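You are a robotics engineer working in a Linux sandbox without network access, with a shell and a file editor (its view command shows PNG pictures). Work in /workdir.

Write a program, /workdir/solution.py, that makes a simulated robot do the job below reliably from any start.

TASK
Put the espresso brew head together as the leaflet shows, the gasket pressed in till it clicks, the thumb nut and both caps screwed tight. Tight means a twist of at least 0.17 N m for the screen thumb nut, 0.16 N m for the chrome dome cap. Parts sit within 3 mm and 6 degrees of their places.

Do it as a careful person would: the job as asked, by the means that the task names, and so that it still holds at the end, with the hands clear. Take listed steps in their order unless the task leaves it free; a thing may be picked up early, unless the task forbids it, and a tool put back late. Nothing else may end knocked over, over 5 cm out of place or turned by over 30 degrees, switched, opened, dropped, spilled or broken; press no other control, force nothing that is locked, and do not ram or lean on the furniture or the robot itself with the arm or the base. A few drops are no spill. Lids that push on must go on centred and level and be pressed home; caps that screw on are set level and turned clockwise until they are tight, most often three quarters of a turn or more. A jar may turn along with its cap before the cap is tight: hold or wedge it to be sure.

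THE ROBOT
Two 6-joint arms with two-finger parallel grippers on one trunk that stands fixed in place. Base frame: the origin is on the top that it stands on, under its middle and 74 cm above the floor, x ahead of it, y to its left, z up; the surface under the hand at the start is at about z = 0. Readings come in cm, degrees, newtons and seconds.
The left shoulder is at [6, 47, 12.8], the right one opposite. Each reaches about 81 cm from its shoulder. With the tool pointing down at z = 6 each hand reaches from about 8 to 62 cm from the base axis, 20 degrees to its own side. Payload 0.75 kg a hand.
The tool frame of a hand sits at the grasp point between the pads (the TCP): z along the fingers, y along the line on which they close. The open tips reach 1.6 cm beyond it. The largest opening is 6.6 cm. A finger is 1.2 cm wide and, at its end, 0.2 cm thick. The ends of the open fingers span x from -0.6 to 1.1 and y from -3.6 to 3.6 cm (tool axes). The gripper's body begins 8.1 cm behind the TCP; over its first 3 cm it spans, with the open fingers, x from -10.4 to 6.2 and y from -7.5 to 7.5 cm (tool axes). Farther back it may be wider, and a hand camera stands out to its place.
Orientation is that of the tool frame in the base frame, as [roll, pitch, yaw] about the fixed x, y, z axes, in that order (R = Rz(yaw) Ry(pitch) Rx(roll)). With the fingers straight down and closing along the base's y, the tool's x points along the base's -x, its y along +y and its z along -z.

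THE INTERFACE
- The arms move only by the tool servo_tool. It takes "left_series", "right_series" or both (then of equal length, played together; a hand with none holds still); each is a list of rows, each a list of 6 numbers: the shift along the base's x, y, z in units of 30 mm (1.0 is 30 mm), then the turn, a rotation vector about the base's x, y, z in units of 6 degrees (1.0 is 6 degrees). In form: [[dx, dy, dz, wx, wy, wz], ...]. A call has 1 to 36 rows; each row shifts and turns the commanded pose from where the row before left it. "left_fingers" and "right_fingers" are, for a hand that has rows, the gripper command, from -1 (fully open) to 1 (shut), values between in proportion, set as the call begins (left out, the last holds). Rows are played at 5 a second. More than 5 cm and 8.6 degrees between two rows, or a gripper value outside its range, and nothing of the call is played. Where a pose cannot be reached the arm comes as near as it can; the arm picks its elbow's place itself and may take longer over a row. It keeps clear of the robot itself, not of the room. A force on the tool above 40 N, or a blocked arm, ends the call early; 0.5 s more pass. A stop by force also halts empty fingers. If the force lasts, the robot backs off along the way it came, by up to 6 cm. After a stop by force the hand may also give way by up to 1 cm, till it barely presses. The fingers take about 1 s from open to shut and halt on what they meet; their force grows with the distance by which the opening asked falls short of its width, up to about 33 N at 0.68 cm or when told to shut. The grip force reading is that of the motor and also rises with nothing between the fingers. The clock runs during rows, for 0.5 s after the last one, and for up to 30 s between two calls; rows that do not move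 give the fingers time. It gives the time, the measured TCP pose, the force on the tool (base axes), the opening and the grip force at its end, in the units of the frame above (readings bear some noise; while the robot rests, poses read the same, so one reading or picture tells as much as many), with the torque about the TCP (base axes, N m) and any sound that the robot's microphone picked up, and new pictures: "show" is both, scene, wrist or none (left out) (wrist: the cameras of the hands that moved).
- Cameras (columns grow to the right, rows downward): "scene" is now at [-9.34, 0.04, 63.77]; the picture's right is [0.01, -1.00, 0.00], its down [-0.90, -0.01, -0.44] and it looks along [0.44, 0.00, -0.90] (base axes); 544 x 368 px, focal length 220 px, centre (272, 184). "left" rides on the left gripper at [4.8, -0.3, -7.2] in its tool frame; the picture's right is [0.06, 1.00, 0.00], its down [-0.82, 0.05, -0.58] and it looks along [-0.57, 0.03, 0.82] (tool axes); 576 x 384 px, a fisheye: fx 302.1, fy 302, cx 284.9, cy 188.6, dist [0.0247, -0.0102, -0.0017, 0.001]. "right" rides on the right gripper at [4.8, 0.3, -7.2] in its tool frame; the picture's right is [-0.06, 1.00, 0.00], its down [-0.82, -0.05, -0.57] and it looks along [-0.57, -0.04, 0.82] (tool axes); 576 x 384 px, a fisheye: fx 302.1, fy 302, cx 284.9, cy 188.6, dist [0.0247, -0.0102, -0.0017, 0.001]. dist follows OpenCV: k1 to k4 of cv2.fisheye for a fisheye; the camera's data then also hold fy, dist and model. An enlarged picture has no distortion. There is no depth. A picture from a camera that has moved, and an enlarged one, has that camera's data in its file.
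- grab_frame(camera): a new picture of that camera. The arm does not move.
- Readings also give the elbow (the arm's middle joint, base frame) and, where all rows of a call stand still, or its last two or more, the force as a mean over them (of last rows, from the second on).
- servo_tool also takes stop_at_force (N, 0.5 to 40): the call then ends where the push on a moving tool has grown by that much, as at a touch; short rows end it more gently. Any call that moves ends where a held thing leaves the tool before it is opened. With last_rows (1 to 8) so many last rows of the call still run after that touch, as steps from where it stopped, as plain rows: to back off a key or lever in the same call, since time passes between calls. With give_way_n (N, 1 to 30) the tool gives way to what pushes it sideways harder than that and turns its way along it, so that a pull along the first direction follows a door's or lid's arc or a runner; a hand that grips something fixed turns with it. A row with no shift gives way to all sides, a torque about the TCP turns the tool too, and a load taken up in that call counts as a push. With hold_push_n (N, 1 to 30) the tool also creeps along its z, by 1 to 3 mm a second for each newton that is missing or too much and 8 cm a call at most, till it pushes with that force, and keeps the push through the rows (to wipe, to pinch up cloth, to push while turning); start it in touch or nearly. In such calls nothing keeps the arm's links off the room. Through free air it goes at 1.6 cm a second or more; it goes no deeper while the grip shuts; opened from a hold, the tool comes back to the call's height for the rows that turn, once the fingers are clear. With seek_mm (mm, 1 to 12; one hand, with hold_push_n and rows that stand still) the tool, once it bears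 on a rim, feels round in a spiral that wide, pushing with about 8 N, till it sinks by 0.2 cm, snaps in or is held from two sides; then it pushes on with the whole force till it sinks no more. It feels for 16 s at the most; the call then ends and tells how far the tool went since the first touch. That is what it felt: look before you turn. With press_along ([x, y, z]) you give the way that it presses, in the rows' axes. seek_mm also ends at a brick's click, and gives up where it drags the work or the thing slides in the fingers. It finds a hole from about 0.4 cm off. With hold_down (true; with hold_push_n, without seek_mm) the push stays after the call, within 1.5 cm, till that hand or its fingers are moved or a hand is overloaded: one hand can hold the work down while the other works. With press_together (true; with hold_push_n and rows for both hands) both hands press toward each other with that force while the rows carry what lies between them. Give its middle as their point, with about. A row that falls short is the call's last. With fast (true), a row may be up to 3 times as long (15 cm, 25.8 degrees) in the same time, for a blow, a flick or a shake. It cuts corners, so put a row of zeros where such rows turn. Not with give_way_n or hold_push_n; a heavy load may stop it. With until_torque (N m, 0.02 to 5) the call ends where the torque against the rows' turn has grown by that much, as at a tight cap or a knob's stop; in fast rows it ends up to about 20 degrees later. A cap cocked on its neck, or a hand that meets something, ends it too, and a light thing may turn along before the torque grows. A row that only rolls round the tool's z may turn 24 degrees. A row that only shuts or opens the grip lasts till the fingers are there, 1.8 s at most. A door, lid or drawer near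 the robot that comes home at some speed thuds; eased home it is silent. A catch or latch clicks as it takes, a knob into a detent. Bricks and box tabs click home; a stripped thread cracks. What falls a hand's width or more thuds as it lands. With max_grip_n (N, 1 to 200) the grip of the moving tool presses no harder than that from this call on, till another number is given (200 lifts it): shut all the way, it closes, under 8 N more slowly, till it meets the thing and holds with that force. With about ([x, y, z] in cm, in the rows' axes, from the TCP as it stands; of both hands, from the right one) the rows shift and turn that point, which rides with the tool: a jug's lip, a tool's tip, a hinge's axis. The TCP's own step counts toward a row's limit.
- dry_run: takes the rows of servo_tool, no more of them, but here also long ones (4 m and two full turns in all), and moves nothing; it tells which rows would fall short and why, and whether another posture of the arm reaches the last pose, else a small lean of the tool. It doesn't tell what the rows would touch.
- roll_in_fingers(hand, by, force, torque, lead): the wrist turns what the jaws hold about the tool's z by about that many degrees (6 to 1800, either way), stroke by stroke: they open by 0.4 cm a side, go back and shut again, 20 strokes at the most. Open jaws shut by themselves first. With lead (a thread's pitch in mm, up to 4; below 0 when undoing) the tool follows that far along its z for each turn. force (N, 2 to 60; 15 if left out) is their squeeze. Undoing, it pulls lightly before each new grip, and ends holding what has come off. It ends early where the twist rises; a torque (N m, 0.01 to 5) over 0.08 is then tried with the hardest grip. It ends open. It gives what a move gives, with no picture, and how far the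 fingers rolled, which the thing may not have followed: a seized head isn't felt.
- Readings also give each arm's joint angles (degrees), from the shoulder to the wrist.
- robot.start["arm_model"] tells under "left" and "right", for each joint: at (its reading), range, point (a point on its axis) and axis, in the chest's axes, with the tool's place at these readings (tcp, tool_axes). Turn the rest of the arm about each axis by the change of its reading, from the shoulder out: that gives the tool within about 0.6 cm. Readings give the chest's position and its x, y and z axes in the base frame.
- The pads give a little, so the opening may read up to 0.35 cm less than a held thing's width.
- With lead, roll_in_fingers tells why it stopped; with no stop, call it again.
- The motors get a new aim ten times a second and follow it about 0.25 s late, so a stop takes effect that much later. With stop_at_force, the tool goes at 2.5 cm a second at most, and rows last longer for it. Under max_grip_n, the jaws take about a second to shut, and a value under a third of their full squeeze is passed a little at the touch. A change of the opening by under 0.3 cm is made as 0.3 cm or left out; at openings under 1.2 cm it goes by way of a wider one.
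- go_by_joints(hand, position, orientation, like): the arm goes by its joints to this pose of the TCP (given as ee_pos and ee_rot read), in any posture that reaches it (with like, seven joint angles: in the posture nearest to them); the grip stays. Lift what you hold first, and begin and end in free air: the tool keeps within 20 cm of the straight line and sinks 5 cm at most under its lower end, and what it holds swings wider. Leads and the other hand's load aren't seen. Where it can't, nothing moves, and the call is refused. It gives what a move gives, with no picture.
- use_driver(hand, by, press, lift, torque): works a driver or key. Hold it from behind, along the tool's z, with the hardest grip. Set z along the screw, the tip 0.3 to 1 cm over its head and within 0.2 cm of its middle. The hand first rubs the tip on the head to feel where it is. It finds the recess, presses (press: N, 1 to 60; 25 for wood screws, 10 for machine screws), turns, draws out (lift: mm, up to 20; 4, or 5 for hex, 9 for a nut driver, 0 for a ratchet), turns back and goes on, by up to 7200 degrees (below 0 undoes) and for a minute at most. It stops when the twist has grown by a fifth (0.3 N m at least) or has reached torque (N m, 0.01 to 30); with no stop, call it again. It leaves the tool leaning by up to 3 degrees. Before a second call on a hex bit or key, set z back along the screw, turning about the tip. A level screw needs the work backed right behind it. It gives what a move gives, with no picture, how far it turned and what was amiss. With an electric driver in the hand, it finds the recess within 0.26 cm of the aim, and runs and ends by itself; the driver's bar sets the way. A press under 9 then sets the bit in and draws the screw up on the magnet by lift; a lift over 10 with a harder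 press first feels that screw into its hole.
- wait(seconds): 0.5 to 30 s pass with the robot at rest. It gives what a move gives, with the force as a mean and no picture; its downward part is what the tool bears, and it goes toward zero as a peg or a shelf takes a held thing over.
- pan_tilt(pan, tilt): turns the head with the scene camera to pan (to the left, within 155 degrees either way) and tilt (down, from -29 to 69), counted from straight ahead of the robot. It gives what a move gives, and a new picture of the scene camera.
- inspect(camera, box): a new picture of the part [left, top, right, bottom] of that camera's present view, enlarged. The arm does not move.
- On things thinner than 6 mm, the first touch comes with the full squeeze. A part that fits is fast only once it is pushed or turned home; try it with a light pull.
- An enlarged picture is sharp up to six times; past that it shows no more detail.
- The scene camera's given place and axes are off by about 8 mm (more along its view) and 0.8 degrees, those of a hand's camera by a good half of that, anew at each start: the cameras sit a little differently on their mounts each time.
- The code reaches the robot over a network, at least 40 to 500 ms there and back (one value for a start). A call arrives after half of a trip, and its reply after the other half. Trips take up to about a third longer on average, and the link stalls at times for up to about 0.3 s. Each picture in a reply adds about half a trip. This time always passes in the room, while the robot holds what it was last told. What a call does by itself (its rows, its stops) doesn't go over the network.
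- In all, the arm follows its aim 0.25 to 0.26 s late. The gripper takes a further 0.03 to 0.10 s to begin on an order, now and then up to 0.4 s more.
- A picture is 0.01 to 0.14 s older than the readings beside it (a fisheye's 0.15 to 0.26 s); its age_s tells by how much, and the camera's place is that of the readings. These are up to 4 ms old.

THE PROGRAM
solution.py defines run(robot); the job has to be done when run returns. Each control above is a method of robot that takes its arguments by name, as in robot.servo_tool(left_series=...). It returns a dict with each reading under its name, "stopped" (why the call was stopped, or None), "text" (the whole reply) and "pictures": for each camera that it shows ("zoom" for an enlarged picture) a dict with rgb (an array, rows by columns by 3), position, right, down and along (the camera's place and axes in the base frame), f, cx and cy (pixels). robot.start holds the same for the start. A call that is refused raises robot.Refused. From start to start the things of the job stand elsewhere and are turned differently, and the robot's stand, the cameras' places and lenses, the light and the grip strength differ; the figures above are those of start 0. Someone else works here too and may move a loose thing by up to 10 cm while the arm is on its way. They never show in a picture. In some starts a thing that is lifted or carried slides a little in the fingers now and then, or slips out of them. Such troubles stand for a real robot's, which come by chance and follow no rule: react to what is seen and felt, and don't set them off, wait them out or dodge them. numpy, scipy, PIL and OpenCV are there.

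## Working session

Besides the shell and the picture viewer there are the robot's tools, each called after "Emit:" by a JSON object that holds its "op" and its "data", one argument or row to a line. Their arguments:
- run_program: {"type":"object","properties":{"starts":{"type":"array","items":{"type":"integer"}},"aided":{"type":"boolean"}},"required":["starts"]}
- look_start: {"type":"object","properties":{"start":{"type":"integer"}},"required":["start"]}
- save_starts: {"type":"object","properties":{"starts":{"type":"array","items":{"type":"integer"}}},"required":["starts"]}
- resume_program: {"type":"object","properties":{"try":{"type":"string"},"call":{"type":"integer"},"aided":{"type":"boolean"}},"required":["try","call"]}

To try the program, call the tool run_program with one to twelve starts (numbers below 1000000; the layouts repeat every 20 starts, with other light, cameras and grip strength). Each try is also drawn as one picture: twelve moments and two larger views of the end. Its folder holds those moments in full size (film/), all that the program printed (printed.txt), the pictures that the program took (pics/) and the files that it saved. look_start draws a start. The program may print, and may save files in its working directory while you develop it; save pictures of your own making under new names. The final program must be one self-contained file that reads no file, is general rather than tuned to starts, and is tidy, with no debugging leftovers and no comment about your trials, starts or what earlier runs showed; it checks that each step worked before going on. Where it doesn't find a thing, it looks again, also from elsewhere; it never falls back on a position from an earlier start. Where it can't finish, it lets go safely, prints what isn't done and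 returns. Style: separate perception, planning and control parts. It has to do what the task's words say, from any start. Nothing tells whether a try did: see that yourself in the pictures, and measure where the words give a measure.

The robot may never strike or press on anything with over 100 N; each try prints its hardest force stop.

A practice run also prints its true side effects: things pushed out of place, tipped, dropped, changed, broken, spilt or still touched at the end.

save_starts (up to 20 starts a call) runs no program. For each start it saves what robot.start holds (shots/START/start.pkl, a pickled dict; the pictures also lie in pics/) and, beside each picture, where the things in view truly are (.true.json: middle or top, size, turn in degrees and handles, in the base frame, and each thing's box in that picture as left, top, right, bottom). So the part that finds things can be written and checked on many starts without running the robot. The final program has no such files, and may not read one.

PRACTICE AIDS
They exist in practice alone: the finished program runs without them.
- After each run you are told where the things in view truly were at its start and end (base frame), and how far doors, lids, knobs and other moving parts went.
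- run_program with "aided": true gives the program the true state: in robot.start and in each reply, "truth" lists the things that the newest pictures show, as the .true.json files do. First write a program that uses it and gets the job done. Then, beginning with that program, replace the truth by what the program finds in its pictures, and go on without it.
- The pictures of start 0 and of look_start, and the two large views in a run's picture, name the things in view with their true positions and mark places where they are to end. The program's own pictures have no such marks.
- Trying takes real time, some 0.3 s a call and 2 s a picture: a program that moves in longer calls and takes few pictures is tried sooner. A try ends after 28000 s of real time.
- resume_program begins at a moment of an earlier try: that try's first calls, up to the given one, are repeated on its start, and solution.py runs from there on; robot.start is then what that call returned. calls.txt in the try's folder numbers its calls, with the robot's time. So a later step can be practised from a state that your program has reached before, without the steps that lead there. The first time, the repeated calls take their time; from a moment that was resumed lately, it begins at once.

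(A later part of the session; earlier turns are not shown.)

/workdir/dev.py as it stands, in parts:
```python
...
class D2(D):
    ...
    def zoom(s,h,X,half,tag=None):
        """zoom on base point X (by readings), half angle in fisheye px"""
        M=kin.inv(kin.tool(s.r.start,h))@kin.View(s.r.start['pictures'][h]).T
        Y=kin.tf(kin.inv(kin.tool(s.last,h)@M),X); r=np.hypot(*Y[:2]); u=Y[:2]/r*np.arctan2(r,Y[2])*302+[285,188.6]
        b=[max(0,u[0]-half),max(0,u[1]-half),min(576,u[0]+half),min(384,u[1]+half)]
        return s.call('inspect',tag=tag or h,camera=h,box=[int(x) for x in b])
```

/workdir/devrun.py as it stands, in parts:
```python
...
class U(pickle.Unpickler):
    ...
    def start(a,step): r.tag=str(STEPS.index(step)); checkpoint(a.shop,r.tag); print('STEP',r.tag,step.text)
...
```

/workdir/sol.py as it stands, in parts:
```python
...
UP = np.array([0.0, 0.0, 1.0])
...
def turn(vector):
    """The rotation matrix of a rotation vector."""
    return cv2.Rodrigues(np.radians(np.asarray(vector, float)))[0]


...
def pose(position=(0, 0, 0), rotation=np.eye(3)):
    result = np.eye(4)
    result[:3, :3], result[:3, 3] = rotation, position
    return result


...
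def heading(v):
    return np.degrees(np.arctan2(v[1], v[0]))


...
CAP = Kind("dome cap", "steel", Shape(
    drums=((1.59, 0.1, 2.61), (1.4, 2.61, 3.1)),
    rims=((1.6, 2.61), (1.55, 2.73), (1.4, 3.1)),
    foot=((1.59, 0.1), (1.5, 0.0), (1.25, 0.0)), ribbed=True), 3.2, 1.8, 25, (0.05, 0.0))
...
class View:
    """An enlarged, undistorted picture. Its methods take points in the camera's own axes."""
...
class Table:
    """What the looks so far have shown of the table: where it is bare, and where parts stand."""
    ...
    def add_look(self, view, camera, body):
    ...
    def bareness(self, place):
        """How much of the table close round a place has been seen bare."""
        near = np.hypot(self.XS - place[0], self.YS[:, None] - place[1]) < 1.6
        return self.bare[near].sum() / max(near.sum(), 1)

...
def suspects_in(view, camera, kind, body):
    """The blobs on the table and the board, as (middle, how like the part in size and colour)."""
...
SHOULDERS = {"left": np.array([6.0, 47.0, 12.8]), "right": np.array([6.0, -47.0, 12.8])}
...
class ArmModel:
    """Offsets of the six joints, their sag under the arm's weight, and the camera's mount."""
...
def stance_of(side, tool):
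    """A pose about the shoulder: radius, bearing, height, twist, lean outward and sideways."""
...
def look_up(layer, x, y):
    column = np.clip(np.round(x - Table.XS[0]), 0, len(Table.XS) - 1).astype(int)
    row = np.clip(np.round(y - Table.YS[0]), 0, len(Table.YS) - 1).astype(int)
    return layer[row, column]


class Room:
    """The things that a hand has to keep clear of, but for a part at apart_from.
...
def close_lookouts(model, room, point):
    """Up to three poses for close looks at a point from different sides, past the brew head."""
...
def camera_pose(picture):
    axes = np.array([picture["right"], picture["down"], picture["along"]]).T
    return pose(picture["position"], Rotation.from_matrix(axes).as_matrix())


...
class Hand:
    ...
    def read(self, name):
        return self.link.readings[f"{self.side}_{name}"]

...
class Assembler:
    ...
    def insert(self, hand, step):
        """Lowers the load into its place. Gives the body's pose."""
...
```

View /tmp/m.png

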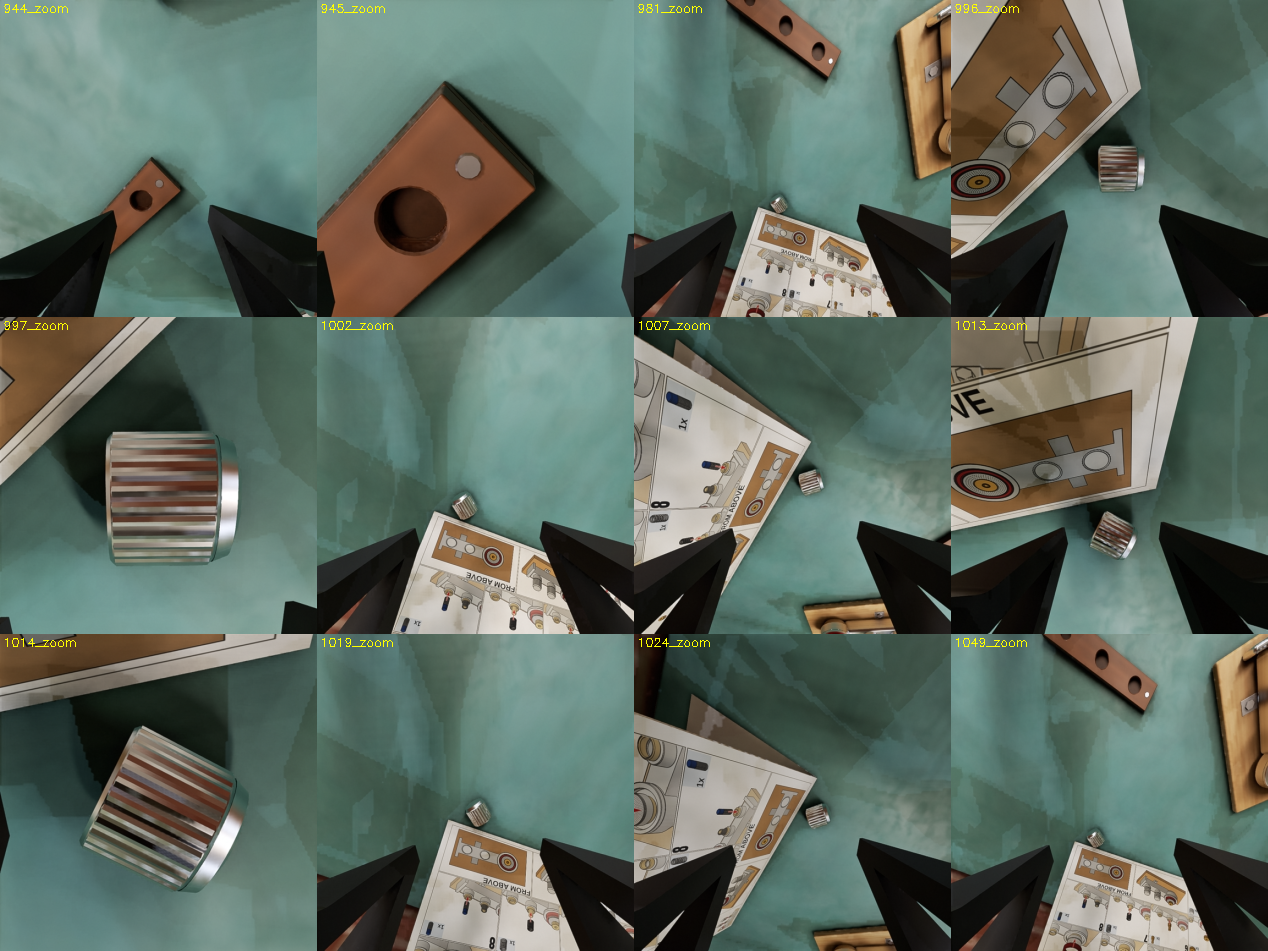

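```bash
cd /workdir && cat src/e_astray.py; sed -n 150,296p src/d_find.py
```

```text
# ======================================================================================
# Perception: parts that have gone astray and may lie any way up
# ======================================================================================

# A look is a pair of a view and its camera's pose.


def middle_of(shape, frame):
    return carry(frame, UP * shape.height / 2)


def aimed(shape, frame, axis):
    """A round thing's pose, turned about its middle till its axis has a given direction."""
    return pivot(middle_of(shape, frame), turn_onto(frame[:3, 2], axis + 1e-5)) @ frame


def turned_over(shape, frame):
    return frame @ pivot(UP * shape.height / 2, [0, 180, 0])


def floor_under(point, body):
    """The height of the table, or of the board where a point is over it."""
    return BOARD_TOP * (np.abs(carry(inv(body), flat(point))) < BOARD).all()


def hide_brew_head(view, frame, fitted):
    for low, high in BODY_BOXES:
        view.cover(carry(frame, box_corners(*zip(low, high)) + [[0, 0, BOARD_TOP], [0, 0, 0]] * 4), 0.1)
    for place, radius, top in body_posts(fitted):
        rims = np.concatenate([round_edge(radius, z)[::4, 0] for z in (BOARD_TOP, top)])
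        view.cover(carry(frame, flat(place) + rims), 0.1)


def suspects_in(view, camera, kind, body):
    """The blobs on the table and the board, as (middle, how like the part in size and colour)."""
    tint, bare = tints(view)
    usual = kind.shape.radius * (2 * kind.shape.radius + kind.shape.height)
    for mask in (~bare, stands_out(tint, bare)):
        for hull, colour in blobs_in(view, mask, tint):
            ray = camera[:3, :3] @ view.rays(centre_of(hull))
            if unit(ray)[2] < -0.5:
                floor = floor_under(camera[:3, 3] + ray * (BOARD_TOP - camera[2, 3]) / ray[2], body)
                depth = (floor + 1.1 - camera[2, 3]) / ray[2]
                size = cv2.contourArea(hull) * (depth / view.focal) ** 2 / usual
                likeness = np.exp(-np.log(size) ** 2) * (1.0 if colour == kind.colour else 0.25)
                yield camera[:3, 3] + ray * depth, likeness


def gather(suspects):
    """Joins the suspects that lie together, as (middle, summed likeness)."""
    groups = []
    for point, likeness in sorted(suspects, key=lambda suspect: -suspect[1]):
        near = [group for group in groups if norm(group[0][0] - point) < 2.2]
        if near:
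            near[0].append((point, likeness))
        elif likeness > 0.05:
            groups.append([(point, likeness)])
    return [(np.average(points, axis=0, weights=weights), sum(weights))
            for points, weights in (zip(*group) for group in groups)]


def band(view, frame, shape, margin):
    """Evenly spaced pixels round a thing's silhouette, a margin outside it or (negative) inside."""
    drums = [(radius + margin, low - margin, top + margin) for radius, low, top in shape.drums]
    hull = silhouette(view, frame, drums)[:, 0]
    hull = np.r_[hull, hull[:1]]
    way = np.r_[0, np.cumsum(norm(np.diff(hull, axis=0), axis=1))]
    return np.float32([np.interp(np.linspace(0, way[-1], 30), way, each) for each in hull.T]).T


def grain_outline(shape, eye):
    """The lines along which a part shows edges: its outline, its ribs and a coil's turns."""
    radius, bottom, top = shape.drums[0]
    lines = [round_outline(replace(shape, wire=0.0), eye)]
    if shape.wire:
        rings = np.concatenate([round_edge(*rim) for rim in shape.rims])
        shown = rings[:, 2] @ unit(eye) > 0.7 * norm(unit(eye)[:2])
        lines = [rings[shown | (np.abs(rings[:, 0, 2] - shape.height * (eye[2] > 0)) < 0.1)]]
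    for side in (towards(heading(eye) + angle) for angle in (-50, -25, 0, 25, 50) if shape.ribbed):
        count = int(20 * norm(unit(eye)[:2]) ** 2)
        lines.append(straight_edge(radius * side + UP * (bottom + 0.3),
                                   radius * side + UP * (top - 0.3), side, count))
    return np.concatenate(lines)


class Scan:
    """Scores a round part's poses in one look, for all offsets of its middle from a point."""

    STEP, BLUR = 0.14, 0.07

    def __init__(self, look, shape, middle, offsets):
        (self.view, self.camera), self.shape = look, shape
        seen = carry(inv(self.camera), middle)
        size, pixel = self.view.focal / seen[2], self.view.pixels(seen)
        moved = (self.view.pixels(carry(inv(self.camera), middle + offsets)) - pixel) / size
        self.steps = np.arange(-np.abs(moved).max(), np.abs(moved).max() + self.STEP, self.STEP)
        self.cells = np.round((moved - self.steps[0]) / self.STEP).astype(int) @ [1, len(self.steps)]
        self.shifts = np.float32(size * square_grid(self.steps))
        extent = size * (self.steps[-1] + shape.radius + shape.height / 2)
        blur = 0.04 if shape.wire else self.BLUR
        self.grain = Grain(self.view, pixel - extent, pixel + extent, blur * size, shape.wire > 0)
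        solid = np.float32(stands_out(*tints(self.view)) * self.view.free)
        self.solid = cv2.GaussianBlur(solid, (0, 0), self.BLUR * size)

    def scores(self, frame):
        """Edges have to run along the part's outline, and the background has to end there."""
        seen = inv(self.camera) @ frame
        outline = grain_outline(self.shape, inv(seen)[:3, 3])
        inside, outside = (band(self.view, seen, self.shape, margin) + self.shifts[:, None]
                           for margin in (-0.15, 0.25))
        contrast = (self.view.sample(inside, self.solid) - self.view.sample(outside, self.solid)).mean(1)
        scores = self.grain.along(seen, outline[::len(outline) // 90 + 1], self.shifts) + 0.5 * contrast
        return cv2.dilate(scores.reshape(len(self.steps), -1), np.ones((3, 3))).ravel()[self.cells]


class Finder:
    """Finds a round part's pose near a guess, in one or more close looks."""

    def __init__(self, looks, shape, guess, reach, heights):
        self.looks, self.shape, self.guess = looks, shape, guess
        self.offsets = box_corners(*[np.arange(-reach, reach, 0.15)] * 2, heights)
        self.scans = [Scan(look, self.shape, middle_of(shape, guess), self.offsets) for look in looks]

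    def rough(self, axes):
        """For each direction of the axis, the best score and pose; the best first."""
        found = []
        for axis in axes:
            frame = aimed(self.shape, self.guess, axis)
            scores = np.mean([scan.scores(frame) for scan in self.scans], axis=0)
            found.append((scores.max(), pose(self.offsets[scores.argmax()]) @ frame))
        return sorted(found, key=lambda each: -each[0])

    def fine(self, frame, spread):
        """Fits a rough pose to the edges in all looks. Gives the mean match and the pose."""
        floor = np.diag(np.square([0.08, 0.08, 0.08, 0.5, 0.5, 0.5]))
        for _ in range(2):
            fits = [fit_part(view, inv(camera) @ frame, self.shape, 0.3, spread)
                    for view, camera in self.looks]
            weights = [fit.matches[0] ** 2 * inv(inv(fit.information + 1e-3 * np.eye(6)) + floor)
                       for fit in fits]
            steps = [step_between(np.eye(4), inv(frame) @ camera @ fit.frame)
                     for fit, (_, camera) in zip(fits, self.looks)]
            step = np.linalg.solve(sum(weights) + np.diag(0.2 / np.square(spread)),
                                   sum(weight @ each for weight, each in zip(weights, steps)))
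            frame = frame @ stepped(np.eye(4), step)
        return np.mean([fit.matches[0] for fit in fits]), frame


def ribbing(view, frame, shape):
    """How strongly the flank that faces the camera is striped along the axis."""
    radius, bottom, top = shape.drums[0]
    sides = np.array([towards(heading(inv(frame)[:3, 3]) + angle) for angle in range(-50, 51, 2)])
    flank = radius * sides[:, None] + np.linspace(bottom + 0.4, top - 0.4, 8)[:, None] * UP
    light = np.log(view.sample(view.pixels(carry(frame, flank))).mean(-1) + 12)
    return np.median(np.abs(np.diff(light.mean(1), 2)))


def marks_agree(look, kind, frame):
    """Whether the side that faces the camera is marked as it should be: from -1 to 1.

    The diffuser has eight holes in its top, the filter's top is blue, the cap's and the nut's
    smooth, and the cap's flank is ribbed.
    """
    (view, camera), height = look, kind.shape.height
    seen = fit_part(view, inv(camera) @ frame, kind.shape, 0.3, [0.2, 0.2, 0.2, 2, 2, 0.01]).frame
    facing = unit(inv(seen)[:3, 3] - UP * height / 2)[2]

    def on_end(radii, layer, inset=0.0):
        rings = round_edge(1.15, 0)[:, None, 0] / 1.15 * np.reshape(radii, (-1, 1))
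        return view.sample(view.pixels(carry(seen, rings + UP * abs(height * (facing > 0) - inset))), layer)

    light = np.log(view.image + 12)
    if kind is FILTER:
        return np.sign(facing) * np.sign(on_end(0.15, tints(view)[0][..., 1], 0.4).mean() - 0.25)
    if kind.shape.ribbed and abs(facing) <= 0.6:
        return np.sign(ribbing(view, seen, kind.shape) - 0.06)
    if kind in (CAP, NUT):
        radii, smooth = ((0.8, 1.27), 0.1) if kind is CAP else ((0.5, 1.0), 0.15)
        roughness = np.abs(np.diff(on_end(np.linspace(*radii, 20), light.mean(-1)), 2)).max(1)
        return facing * np.sign(smooth - np.median(roughness)) * (abs(facing) > 0.6)
    ring = on_end(1.15, light[..., 0])[:, 0]
    waves = np.abs(np.fft.rfft(ring)) / len(ring)
    return facing * np.sign(waves[8] - 0.02 - waves[[6, 7, 9, 10]].mean()) * (abs(facing) > 0.3)


def find_any_way_up(looks, kind, middle, expected):
    """The score and the pose of a part near a point. expected is its likelier axis."""
    shape = kind.shape
    finder = Finder(looks, shape, pose(middle - UP * shape.height / 2), 1.8, np.arange(-1.0, 1.6, 0.25))
    heights = np.linspace(-1, 1, 110)
    axes = [np.sqrt(1 - z * z) * towards(137.5 * k) + z * UP for k, z in enumerate(heights)]
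    leads = []
    for _, frame in finder.rough(axes + [towards(yaw) for yaw in range(0, 360, 10)]):
        if len(leads) < 3 and all(abs(frame[:3, 2] @ lead[:3, 2]) < 0.9 for lead in leads):
            leads.append(frame)
    found = []
    for lead in leads + [turned_over(shape, lead) for lead in leads]:
        near = [lead[:3, :3] @ unit(UP + slope * towards(yaw))
                for slope in (0.1, 0.22) for yaw in range(0, 360, 45)]
        score, frame = finder.rough([lead[:3, 2], *near])[0]
        match, frame = finder.fine(frame, [0.3, 0.3, 0.3, 6, 6, 0.01])
        marked = kind in (DIFFUSER, NUT, FILTER, CAP)
        marks = np.mean([marks_agree(look, kind, frame) for look in looks]) if marked else 0
        found.append((score + match + 0.2 * marks + 0.03 * frame[:3, 2] @ expected, frame))
    return max(found, key=lambda each: each[0])


def same_way_up(shape, frame, before):
    """The pose of a ring whose faces look alike, going by its pose before it stayed or toppled."""
    axis, shift = before[:3, 2], flat(middle_of(shape, frame) - middle_of(shape, before))
    return frame if frame[:3, 2] @ (axis - UP * (shift @ axis)) > 0 else turned_over(shape, frame)


def come_to_rest(kind, frame, body):
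    """A pose made exact where the part plainly stands or lies on the table or the board."""
    shape, axis = kind.shape, frame[:3, 2]
    floor = floor_under(middle_of(shape, frame), body)
    for resting in (UP, -UP, unit(unit(flat(axis)) - kind.droop * UP)):
        if angle_between(axis, resting) < (30 if shape.wire else 12):
            level = aimed(shape, frame, resting)
            rims = np.concatenate([round_edge(*rim)[:, 0] for rim in shape.rims + shape.foot])
            height = carry(level, rims)[:, 2].min() - floor
            if abs(height) < 0.8:
                return raised(level, -height)
    return frame
def colour_of(tint):
    """Names the colour of a set of pixels."""
    red, blue = np.median(tint[norm(tint, axis=1) >= np.median(norm(tint, axis=1))], axis=0)
    if blue > 0.2 and red < 0.15:
        return "blue"
    if red > 0.85 and blue > -0.2:
        return "red"
    # Chrome gets redder, but hardly yellower, from what it mirrors.
    return "brass" if blue < -0.13 - 0.6 * max(red - 0.3, 0) else "steel"


def overlap(a, b):
    return cv2.intersectConvexConvex(a, b)[0]


@dataclass
class Spot:
    """Something that may be a part of this kind, standing at this place on the table."""
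    kind: Kind
    place: np.ndarray
    score: float
    sharpness: float    # pixels per cm


def blobs_in(view, mask, tint):
    """The connected patches of a mask, as (convex outline, colour)."""
    mask = cv2.morphologyEx(mask.astype(np.uint8), cv2.MORPH_OPEN, np.ones((3, 3))) * view.free
    contours, links = cv2.findContours(mask, cv2.RETR_CCOMP, cv2.CHAIN_APPROX_SIMPLE)
    for contour, link in zip(contours, links[0] if contours else ()):
        hull = cv2.convexHull(contour)
        if link[3] < 0 and cv2.contourArea(hull) >= 25:
            inside = cv2.fillConvexPoly(np.zeros_like(mask), hull, 1) & mask
            yield hull.astype(np.float32), colour_of(tint[inside > 0])


def centre_of(hull):
    moments = cv2.moments(hull)
    return np.array([moments["m10"], moments["m01"]]) / moments["m00"]


def blobs_on_table(view, tint, bare):
    """What stands apart on the table, and what stands on it before something wooden."""
    blobs = list(blobs_in(view, ~bare, tint))
    for hull, colour in blobs_in(view, stands_out(tint, bare), tint):
        around = centre_of(hull) + 1.4 * (hull[:, 0] - centre_of(hull))
        alone = any(cv2.contourArea(other) < 6 * overlap(other, hull) for other, _ in blobs)
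        if not alone and view.sample(around, bare.astype(np.float32)).mean() > 0.3:
            blobs.append((hull, colour))
    return blobs


def spot_parts(view, camera, tint, bare):
    """For each blob on the table, its likeness to each kind of its colour."""
    spots = []
    for hull, colour in blobs_on_table(view, tint, bare):
        ray = camera[:3, :3] @ unit(view.rays(centre_of(hull)))
        for kind in (kind for kind in KINDS if kind.colour == colour and ray[2] < -0.5):
            radius, _, top = kind.shape.drums[-1]
            frame = inv(camera) @ pose(flat(camera[:3, 3] + ray * (0.8 * top - camera[2, 3]) / ray[2]))
            size = cv2.contourArea(hull) / (np.pi * (radius * view.focal / frame[2, 3]) ** 2)
            if 0.25 < size < 9 and view.shows(silhouette(view, frame, [(radius, top)])[:, 0]).mean() > 0.8:
                spots.append(liken(view, camera, frame, kind, hull))
    return spots


def liken(view, camera, frame, kind, blob):
    """Lays a kind's outline on a blob: its top must be filled, and nothing stand out beyond it."""
    radius, _, top = kind.shape.drums[-1]
    if kind.shape.wire:     # its edges are too faint from afar
        shift = centre_of(blob) - centre_of(silhouette(view, frame, kind.shape.drums))
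        frame, edges = pose((*shift * frame[2, 3] / view.focal, 0)) @ frame, 0.65
    else:
        frame, edges = slide_into_place(view, frame, round_outline(kind.shape, inv(frame)[:3, 3]), 0.8)
    face, whole = silhouette(view, frame, [(radius, top)]), silhouette(view, frame, kind.shape.drums)
    score = overlap(face, blob) / cv2.contourArea(face) * overlap(whole, blob) / cv2.contourArea(blob)
    centre = carry(camera @ frame, UP * top)
    ray = centre - camera[:3, 3]
    return Spot(kind, flat(centre + ray * (top - centre[2]) / ray[2]),
                score * max(edges, 0), view.focal / frame[2, 3])


class Table:
    """What the looks so far have shown of the table: where it is bare, and where parts stand."""

    XS, YS = np.arange(-25.0, 85.0), np.arange(-75.0, 76.0)

    def __init__(self):
        self.bare = np.zeros((len(self.YS), len(self.XS)), bool)
        self.spots = []

    def add_look(self, view, camera, body):
        tint, bare = tints(view)
        layer = bare.astype(np.float32)
        seen, shown = seen_from_above(view, camera, 0.0, self.XS, self.YS, layer)
        self.bare |= shown & (seen > 0.9)
        self.spots = [spot for spot in self.spots if not self._gone(spot, view, camera, layer)]
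        self.spots += [spot for spot in spot_parts(view, camera, tint, bare)
                       if (np.abs(carry(inv(body), spot.place)) > BOARD).any()]

    @staticmethod
    def _gone(spot, view, camera, bare):
        around = np.concatenate([round_edge(r, spot.kind.shape.height)[:, 0] for r in (0.4, 1.0, 2.4)])
        points = carry(inv(camera), spot.place + around)
        pixels = view.pixels(points)
        sharp = view.focal / max(points[:, 2].max(), 1.0) > 0.7 * spot.sharpness
        return sharp and view.shows(pixels).all() and view.sample(pixels, bare).mean() > 0.99

    def forget(self, place, kinds=KINDS):
        self.spots = [spot for spot in self.spots
                      if spot.kind not in kinds or norm(flat(spot.place - place)) > 2.5]

    def add_part(self, kind, place):
        self.spots.append(Spot(kind, flat(place), 1.0, 25.0))

    def clear(self, place, radius):
        """Notes that a part has been taken from this place."""
        self.forget(place)
        self.bare |= np.hypot(self.XS - place[0], self.YS[:, None] - place[1]) < radius + 1

    def bareness(self, place):
        """How much of the table close round a place has been seen bare."""
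        near = np.hypot(self.XS - place[0], self.YS[:, None] - place[1]) < 1.6
        return self.bare[near].sum() / max(near.sum(), 1)

    def clusters(self):
        """The spots, grouped by place, each group with its sharpest first."""
        groups = []
        for spot in sorted(self.spots, key=lambda spot: -spot.sharpness * spot.score):
            near = [group for group in groups if norm(group[0].place - spot.place) < 2.5]
            if near:
                near[0].append(spot)
            else:
                groups.append([spot])
        return groups

    def assign(self, kinds):
        """The likeliest place for each of these parts, or None where there is none."""
        groups = self.clusters()
        support = np.zeros((len(kinds), len(groups) + len(kinds)))
        for row, kind in enumerate(kinds):
            for column, group in enumerate(groups):
                support[row, column] = sum(spot.score ** 3 * spot.sharpness
                                           for spot in group if spot.kind == kind)
        _, columns = linear_sum_assignment(np.sqrt(support), maximize=True)
        return [next(spot.place for spot in groups[column] if spot.kind == kind)
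                if support[row, column] > 0.3 else None
                for row, (kind, column) in enumerate(zip(kinds, columns))]
```

```bash
cd /workdir && cat rep.py | head -30; sed -n 1,60p src/c_edges.py; sed -n 95,149p src/d_find.py; cat runs/067_start135/pics/1019_*zoom.json | head -c 900
```

```text
import sys,glob,re
pat=re.compile(r'^(?!  \d+ (part|load|body|onbody|lowered|stroke|pressed|tighten)| \d+ take|== CK|STEP|calls|\s*$)|SETBACK|RELAY|NONE|None|LOST')
for d in sorted(sum((glob.glob(f'runs/{a.replace("_","_start") if "_" in a else a+"_*"}') for a in sys.argv[1:]),[])):
    L=open(d+'/printed.txt').read().split('\n'); print('##',d[5:],' '.join(re.search(r'tighten (\S+)',l)[1] for l in L if ' tighten ' in l and '!!' not in l), '| lowered',' '.join(re.search(r'left (\S+)',l)[1] for l in L if 'lowered' in l))
    k=0;st=''
    for l in L:
        if l.startswith('STEP'): st=l.split()[1]
        if pat.search(l) and not l.startswith('The brew'):
            k+=1
            if k<=14: print(' ',st,re.sub(r'\s+',' ',l).replace('; the commanded pose is now the measured one','')[:150])
    if k>14: print('  ...',k)


# ======================================================================================
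# Perception: laying models over pictures
# ======================================================================================


class View:
    """An enlarged, undistorted picture. Its methods take points in the camera's own axes."""

    def __init__(self, picture):
        self.image = cv2.GaussianBlur(picture["rgb"].astype(np.float32), (0, 0), 0.7)
        self.focal = picture["f"]
        self.centre = np.array([picture["cx"], picture["cy"]]) - 0.5
        self.free = np.ones(self.image.shape[:2], np.uint8)     # 0 where the hand is in the way
        self.free[[0, -1]] = self.free[:, [0, -1]] = 0

    def pixels(self, points):
        return points[..., :2] / np.maximum(points[..., 2:], 0.05) * self.focal + self.centre

    def rays(self, pixels):
        slopes = (np.asarray(pixels, float) - self.centre) / self.focal
        return np.concatenate([slopes, np.ones_like(slopes[..., :1])], axis=-1)

    def sample(self, pixels, layer=None):
        layer = self.image if layer is None else layer
        grid = pixels.astype(np.float32).reshape(len(pixels), -1, 2)
        values = cv2.remap(layer, grid, None, cv2.INTER_LINEAR, borderMode=cv2.BORDER_REPLICATE)
        return values.reshape(pixels.shape[:-1] + layer.shape[2:])

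    def shows(self, pixels):
        return self.sample(pixels, self.free) > 0

    def cover(self, corners, margin=0.0):
        """Marks the picture as blocked behind a convex solid, grown by a margin."""
        corners = (corners[:, None] + box_corners(*[(-margin, margin)] * 3)).reshape(-1, 3)
        hull = cv2.convexHull(np.clip(self.pixels(corners), -3e4, 3e4).astype(np.int32))
        cv2.fillConvexPoly(self.free, hull, 0)


# An outline is an N x 3 x 3 array: for each sample its point, the edge's direction there and
# the direction out of the material.

def straight_edge(start, end, outward, count):
    points = np.linspace(start, end, count)
    directions = unit(np.subtract(end, start)), np.asarray(outward, float)
    return np.stack([points, *(np.broadcast_to(d, points.shape) for d in directions)], axis=1)


def round_edge(radius, height):
    angles = np.linspace(0, 2 * np.pi, int(24 + 20 * radius), endpoint=False)
    outward = np.c_[np.cos(angles), np.sin(angles), 0 * angles]
    return np.stack([radius * outward + UP * height, np.cross(UP, outward), outward], axis=1)


def shifted(outline, shift):
    return outline + np.outer([1, 0, 0], shift)


def behind_drums(points, eye, drums, margin=-0.03):
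    scores = {z: fit.matches[0] - 0.25 * (abs(z) > 0.3) for z, fit in fits.items()}
    best = max(scores, key=scores.get)
    return fits[best].frame if scores[best] > 0.4 else None


def fit_load(view, mount, kind, held, fresh):
    """Fits a part in the fingers, from its last known pose in the tool's axes.

    Fresh from the table, its height is known. Later it may have slid along the fingers.
    """
    shape = kind.shape
    if fresh:       # the fingers have centred it
        held = pose((0, kind.axis[1] - carry(held, UP * shape.height)[1], 0)) @ held
    if shape.wire:
        spread = [0.2, 0.01, 0.01, 0.3, 0.5, 0.01] if fresh else [0.04, 0.01, 0.4, 0.3, 0.5, 0.01]
    else:
        spread = [0.2, 0.1, 0.1, 2, 2, 0.01] if fresh else [0.15, 0.1, 0.3, 2, 4, 0.01]
    fit = fit_part(view, inv(mount) @ held, shape, 0.4, spread)
    if not fresh and fit.matches[0] < 0.6:
        slid = [fit_part(view, inv(mount) @ held @ pose(UP * z), shape, 0.5, spread)
                for z in (-0.8, -0.4, 0.4)]
        best = max(slid, key=lambda each: each.matches[0])
        fit = best if best.matches[0] > fit.matches[0] + 0.15 else fit
    return fit


def shows_steel_coil(view, frame, shape):
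    """Whether a coil's top turn is grey: the edges of the brass round it match its own too well."""
    radius, _, top = shape.drums[0]
    turn_points = round_edge(radius - shape.wire, top - shape.wire)[:, 0]
    red, _, blue = np.log(view.sample(view.pixels(carry(frame, turn_points))) + 12).T
    return np.percentile(red - blue, 25) < 0.5


def tints(view):
    """Each pixel's colour (red and blue against green) less the table's there; and bare table."""
    logs = np.log(cv2.GaussianBlur(view.image, (0, 0), 0.8) + 12)
    tint = logs[..., [0, 2]] - logs[..., [1]]
    teal = (tint[..., 0] < -0.1) & (np.abs(tint[..., 1] + 0.07) < 0.2) & (view.image[..., 1] > 35)

    def spread(layer):
        small = cv2.resize(layer.astype(np.float32), (48, 48), interpolation=cv2.INTER_AREA)
        return cv2.resize(cv2.GaussianBlur(small, (0, 0), 2.5), teal.shape[::-1])

    usual = np.median(tint[teal], axis=0) if teal.any() else np.array([-0.25, -0.07])
    table = (spread(tint * teal[..., None]) + 1e-3 * usual) / (spread(teal) + 1e-3)[..., None]
    return tint - table, (norm(tint - table, axis=-1) < 0.11) & (table[..., 0] < -0.1)


def stands_out(tint, bare):
    """The pixels that show neither the table nor wood."""
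    hue = np.degrees(np.arctan2(tint[..., 1], tint[..., 0]))
    return (~bare & ((hue < -42) | (hue > -9))).astype(np.uint8)


{"position": [45.17, -24.02, 30.02], "right": [-0.4409, 0.8965, -0.0433], "down": [0.7134, 0.3793, 0.5893], "along": [0.5448, 0.2289, -0.8067], "f": 326.6, "cx": 287.6, "cy": 426.2, "age_s": 0.241}
```

```bash
cd /workdir && cat > tmp/off135.py <<'EOF'
import json,glob,sys
from sol import *
np.set_printoptions(precision=2,suppress=True,linewidth=200)
def load(d,n):
    f=glob.glob(f'runs/{d}/pics/{n:03d}_*zoom.json')[0]; j=json.load(open(f)); j['rgb']=cv2.imread(f[:-5]+'.png')[...,::-1]
    return View(j),camera_pose(j)
if __name__=='__main__':
    d='067_start135'
    body=pose((21.8,-4.1,0),turn(UP*heading(np.array([17.3-24.8,-10.7-.5,0]))))
    for n in (1019,1024,1029,1049):
        v,c=load(d,n)
        print(n,c[:3,3],[(p.round(1).tolist(),round(l,2)) for p,l in suspects_in(v,c,CAP,body) if l>0.02])
    t=Table()
    fs=sorted(int(f.split('/')[-1].split('_')[0]) for f in glob.glob(f'runs/{d}/pics/*zoom.json'))
    for n in fs:
        v,c=load(d,n)
        if v.focal<400 and (n<60 or n in(981,996,1002,1007,1013)): t.add_look(v,c,body)
    print('bareness',t.bareness(np.array([52.6,-21,0])))
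    room=Room(t,body,[],None,False)
    for side in SHOULDERS:
        m=ArmModel(side,pose((4.8,0,-7.2),np.array([[0.06,1,0],[-0.82,.05,-.58],[-.57,.03,.82]]).T))
        print(side,[stance_of(side,x) for x in close_lookouts(m,room,np.array([52.6,-21,1.1]))])
    print('\n'.join(''.join('#' if look_up(room.to_leaflet,np.array(x),np.array(y))<0 else '.' if look_up(room.to_clutter,np.array(x),np.array(y))>0 else 'o' for y in range(10,-45,-1)) for x in range(70,40,-2)))
EOF
PYTHONPATH=. python3 tmp/off135.py
```

```text
Traceback (most recent call last):
  File "/workdir/tmp/off135.py", line 2, in <module>
    from sol import *
  File "/workdir/sol.py", line 12, in <module>
    import cv2
ModuleNotFoundError: No module named 'cv2'
```

```bash
cd /workdir && sed -n '925,975p' runs/067_start135/calls.txt | awk '{printf "%s:%s:%s ",$1,$2,substr($4,1,5)} END{print ""}'; ls runs/067_start135/pics | tail -8; sed -n '976,1061p' runs/067_start135/calls.txt | awk '{printf "%s:%s:%s ",$1,$2,substr($4,1,5)} END{print ""}'
```

```text
925:1669.5:inspe 926:1677.0:dry_r 927:1682.8:servo 928:1683.4:dry_r 929:1683.8:dry_r 930:1691.8:servo 931:1693.7:servo 932:1695.1:servo 933:1695.3:inspe 934:1695.7:inspe 935:1696.6:dry_r 936:1697.2:dry_r 937:1702.7:servo 938:1704.2:servo 939:1704.3:inspe 940:1705.1:dry_r 941:1705.7:dry_r 942:1710.2:servo 943:1711.5:servo 944:1711.6:inspe 945:1719.0:dry_r 946:1719.4:dry_r 947:1722.7:servo 948:1724.2:servo 949:1724.3:inspe 950:1724.7:inspe 951:1725.9:dry_r 952:1726.6:dry_r 953:1732.9:servo 954:1734.4:servo 955:1734.5:inspe 956:1735.3:dry_r 957:1735.8:dry_r 958:1740.4:servo 959:1741.6:servo 960:1741.8:inspe 961:1742.8:dry_r 962:1743.6:dry_r 963:1751.2:servo 964:1752.4:servo 965:1752.6:inspe 966:1756.7:dry_r 967:1757.3:dry_r 968:1763.9:servo 969:1765.1:servo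 970:1765.3:inspe 971:1765.9:dry_r 972:1766.3:dry_r 973:1770.4:servo 974:1771.7:servo 975:1771.8:inspe 
981_zoom.json
981_zoom.png
988_zoom.json
988_zoom.png
996_zoom.json
996_zoom.png
997_zoom.json
997_zoom.png
976:1772.3:dry_r 977:1772.7:dry_r 978:1777.0:servo 979:1778.2:servo 980:1778.4:inspe 981:1778.9:dry_r 982:1779.3:dry_r 983:1783.5:servo 984:1784.8:servo 985:1785.0:inspe 986:1785.5:dry_r 987:1788.8:servo 988:1789.2:dry_r 989:1789.6:dry_r 990:1795.5:servo 991:1796.8:servo 992:1796.9:inspe 993:1797.5:dry_r 994:1797.9:dry_r 995:1802.0:servo 996:1803.3:servo 997:1803.5:inspe 998:1804.0:dry_r 999:1804.3:dry_r 1000:1808.6:servo 1001:1809.9:servo 1002:1810.0:inspe 1003:1810.5:dry_r 1004:1810.9:dry_r 1005:1815.2:servo 1006:1816.5:servo 1007:1816.6:inspe 1008:1823.0:dry_r 1009:1823.4:dry_r 1010:1827.1:servo 1011:1828.3:servo 1012:1828.5:inspe 1013:1829.1:dry_r 1014:1829.6:dry_r 1015:1834.7:servo 1016:1836.0:servo 1017:1836.2:inspe 1018:1837.0:dry_r 1019:1837.5:dry_r 1020:1845.5:servo 1021:1846.3:servo 1022:1847.6:servo 1023:1847.8:inspe 1024:1859.5:dry_r 1025:1867.4:servo 1026:1868.8:servo 1027:1869.2:dry_r 1028:1869.5:dry_r 1029:1872.8:servo 1030:1874.0:servo 1031:1874.2:inspe 1032:1874.7:dry_r 1033:1875.2:dry_r 1034:1880.5:servo 1035:1881.8:servo 1036:1882.0:inspe 1037:1882.8:dry_r 1038:1883.5:dry_r 1039:1891.4:servo 1040:1892.5:servo 1041:1893.7:servo 1042:1893.9:inspe 1043:1906.9:dry_r 1044:1907.4:dry_r 1045:1915.3:servo 1046:1916.2:servo 1047:1917.5:servo 1048:1917.6:inspe 1049:1918.2:dry_r 1050:1918.7:dry_r 1051:1924.0:servo 1052:1925.3:servo 1053:1925.4:inspe 1054:1926.2:dry_r 1055:1926.9:dry_r 1056:1934.8:servo 1057:1935.7:servo 1058:1936.9:servo 1059:1937.1:inspe 1060:1948.8:dry_r 1061:1954.2:servo 
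```

```bash
cd /workdir && cat runs/067_start129/printed.txt; sed -n '660,730p' runs/067_start129/calls.txt | awk '{printf "%s:%s:%s ",$1,$2,substr($4,1,5)} END{print ""}'; cat > tmp/off129.py <<'EOF'
import sys; sys.path.insert(0,'tmp')
from off135 import *
d='067_start129'
mount=pose((4.8,-0.3,-7.2),Rotation.from_matrix(np.array([[0.06,1,0],[-0.82,.05,-.58],[-.57,.03,.82]]).T).as_matrix())
fs=sorted(int(f.split('/')[-1].split('_')[0]) for f in glob.glob(f'runs/{d}/pics/*zoom.json'))
for n in fs[-14:]:
    v,c=load(d,n); r=c@inv(mount)
    print(n,r[:3,3],stance_of('left',r),stance_of('right',r)[[0,3]])
EOF
python3 tmp/off129.py; ls runs | tail -4; ls runs/067_start129/pics | head -8
```

```text
Setback: the arm does not get there.
Setback: the arm did not get there.
Setback: the arm did not get there.
Setback: the arm did not get there.
Setback: the arm did not get there.
Setback: the arm did not get there.
Setback: the arm did not get there.
Setback: the arm did not get there.
Setback: the arm did not get there.
Setback: the arm did not get there.
Stopped at 'cap on the end port': too many attempts failed.
Not done: cap on the end port
While clearing up: the arm did not get there.
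While clearing up: the arm did not get there.
660:1144.2:servo 661:1145.2:servo 662:1146.2:servo 663:1147.8:servo 664:1152.0:servo 665:1153.4:servo 666:1154.8:servo 667:1162.7:servo 668:1162.8:inspe 669:1164.3:servo 670:1165.3:servo 671:1166.3:servo 672:1167.3:servo 673:1168.9:servo 674:1175.5:servo 675:1177.3:servo 676:1178.9:servo 677:1180.3:servo 678:1188.0:servo 679:1188.1:inspe 680:1190.3:servo 681:1191.3:servo 682:1192.3:servo 683:1193.3:servo 684:1194.9:servo 685:1199.6:servo 686:1201.1:servo 687:1202.5:servo 688:1210.6:servo 689:1210.7:inspe 690:1212.2:servo 691:1213.3:servo 692:1214.4:servo 693:1215.4:servo 694:1216.4:servo 695:1218.0:servo 696:1223.6:servo 697:1225.6:servo 698:1227.1:servo 699:1228.5:servo 700:1229.7:servo 701:1235.8:servo 702:1236.1:inspe 703:1240.0:servo 704:1240.8:servo 705:1241.7:servo 706:1242.5:servo 707:1243.3:servo 708:1244.1:servo 709:1245.1:servo 710:1245.9:servo 711:1246.8:servo 712:1247.8:servo 713:1248.6:servo 714:1249.4:servo 715:1250.2:dry_r 716:1250.8:dry_r 717:1251.1:dry_r 718:1251.7:dry_r 719:1252.1:dry_r 720:1252.5:dry_r 721:1252.9:dry_r 722:1253.4:dry_r 723:1254.2:dry_r 724:1254.7:dry_r 725:1255.2:dry_r 726:1255.7:dry_r 727:1256.3:dry_r 728:1256.7:dry_r 729:1257.1:dry_r 730:1257.6:dry_r 
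644 [15.15 -0.44  5.66] [ 48.31 -79.08   5.66 167.92   0.52   1.23] [47.45  9.96]
662 [15.19 -1.16  8.84] [ 49.03 -79.2    8.84   0.45   6.04   1.62] [  46.75 -157.41]
663 [15.19 -1.16  8.83] [ 49.03 -79.2    8.83   0.45   6.04   1.62] [  46.75 -157.42]
666 [15.22 -0.92  5.26] [ 48.8  -79.11   5.26  -1.26   5.87   2.65] [  46.99 -159.06]
673 [15.06 -0.92  2.76] [ 48.76 -79.3    2.76  -1.73   6.22   2.55] [  46.97 -159.9 ]
676 [41.29  1.99 14.83] [ 57.19 -51.9   14.83   1.39   6.63   1.95] [  60.38 -104.75]
677 [41.29  1.99 14.83] [ 57.19 -51.9   14.83   1.38   6.63   1.95] [  60.38 -104.75]
695 [41.23  2.08 10.94] [ 57.09 -51.89  10.94  55.77   1.98  11.04] [ 60.41 -50.46]
703 [41.27  1.85 13.83] [ 57.29 -52.01  13.83  62.74   1.3   12.91] [ 60.25 -43.43]
715 [41.65  1.98 13.56] [ 57.43 -51.63  13.56  -2.75   1.44   4.97] [  60.57 -108.33]
725 [41.18  2.31 13.74] [ 56.88 -51.79  13.74  62.82   0.27  10.24] [ 60.57 -43.46]
736 [41.55  2.52 13.58] [ 56.94 -51.36  13.58  18.34  -0.04   7.15] [ 60.96 -87.35]
747 [41.21  3.   13.51] [ 56.35 -51.33  13.51  62.58  -1.7    7.42] [ 61.16 -43.6 ]
760 [41.47  3.41 12.06] [ 56.2  -50.87  12.06 -52.19  -3.63   2.95] [  61.64 -157.92]
067_start138
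067_start139
068_start133
069_start129
000_left.json
000_left.png
000_right.json
000_right.png
000_scene.json
000_scene.png
012_zoom.json
012_zoom.png
```

```bash
cd /workdir && cat > solution.py <<'EOF'
def run(robot):
    print(robot.start['text'][:1500]); print('STOPPED', robot.start.get('stopped'))
    open('/workdir/dev_marker_that_does_not_exist').read()
EOF
```

```text
(no output)
```

Emit:
{"op": "resume_program", "data": {
  "try": "067_start129",
  "call": 701
}}

```text
start 129: the program crashed; ended at 1236 s after 0 calls; force stops 0; side effects: none; picture: runs/070_start129/film.png
truly, at the start (base frame, cm): brew head body middle [33.2, 1.8, 4.1], turned 2.0 degrees; brass diffuser middle [17.2, 21.2, 0.8], turned -33.0 degrees; shower screen middle [25.2, 25.4, 0.6], turned -83.0 degrees; brass valve pin middle [28.5, -9.4, 2.0], turned 37.0 degrees; valve spring middle [42.0, -10.3, 1.2], turned 39.0 degrees; blue jet filter middle [40.9, -32.7, 2.0], turned 130.0 degrees; group gasket middle [13.6, 1.3, 0.8], turned -156.0 degrees; screen thumb nut middle [39.7, 22.5, 0.7], turned -98.0 degrees; chrome dome cap middle [30.1, -31.4, 1.7], turned -54.0 degrees; chrome dome cap middle [45.9, -20.4, 1.7], turned -36.0 degrees; leaflet middle [61.5, 5.6, 13.3], turned -95.0 degrees
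truly, at the end (base frame, cm): brew head body middle [33.0, 3.2, 4.1], turned 5.0 degrees; brass diffuser middle [27.6, 2.7, 6.0], turned -27.0 degrees; shower screen middle [27.6, 2.8, 6.4], turned -81.0 degrees; brass valve pin middle [35.2, 3.5, 7.0], turned 43.0 degrees; blue jet filter middle [41.0, 3.9, 7.0], turned 166.0 degrees; group gasket middle [27.6, 2.8, 6.0], turned -140.0 degrees; screen thumb nut middle [27.6, 2.8, 7.7], turned -79.0 degrees; chrome dome cap middle [35.2, 3.4, 8.3], turned 3.0 degrees; chrome dome cap middle [41.0, 3.9, 8.3], turned -159.0 degrees; leaflet middle [61.5, 5.6, 13.3], turned -95.0 degrees
time_s: 1235.8
left_ee_pos: [41.46, 3.51, 12.13]
left_ee_rot: [-178.9, -4.6, 76.9]
left_contact_force: [2.3, -2.9, -1.2]
left_torque: [0.04, 0.12, 0.01]
left_finger_gap: 4.96
left_gripper_force: 0.1
left_joint angles: [51.9, 58.4, 0.0, 15.0, -3.1, 110.4, -52.2]
left_elbow: [23.71, 24.42, 23.51]
left hand out of reach, approached as far as the arm can: row 16 (row 16: the arm is stretched; short by 0.2 cm and 7.0 degrees)
right_ee_pos: [26.75, -46.2, 28.6]
right_ee_rot: [-178.8, -0.2, -178.8]
right_contact_force: [-0.4, -0.3, -0.2]
right_torque: [0.03, -0.01, -0.02]
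right_finger_gap: 5.02
right_gripper_force: 0.0
right_joint angles: [3.4, -27.3, 0.0, 105.0, -1.2, 102.6, 1.9]
right_elbow: [-2.38, -47.51, 42.2]
left joints allow a turn about the tool's z of: [120.0, -220.0]
chest position: [-0.03, 0.01, 12.79]
chest axes: [[1.0, 0.0, 0.0], [0.0, 1.0, 0.0], [0.0, 0.0, 1.0]]
head pan, tilt: [-10.2, 52.7]
STOPPED None
Traceback (most recent call last):
  File "solution.py", line 3, in run
    open('/workdir/dev_marker_that_does_not_exist').read()
    ~~~~^^^^^^^^^^^^^^^^^^^^^^^^^^^^^^^^^^^^^^^^^^^
FileNotFoundError: [Errno 2] No such file or directory: '/workdir/dev_marker_that_does_not_exist'
```

```bash
cd /workdir && cp sol.py solution.py
```

```text
(no output)
```

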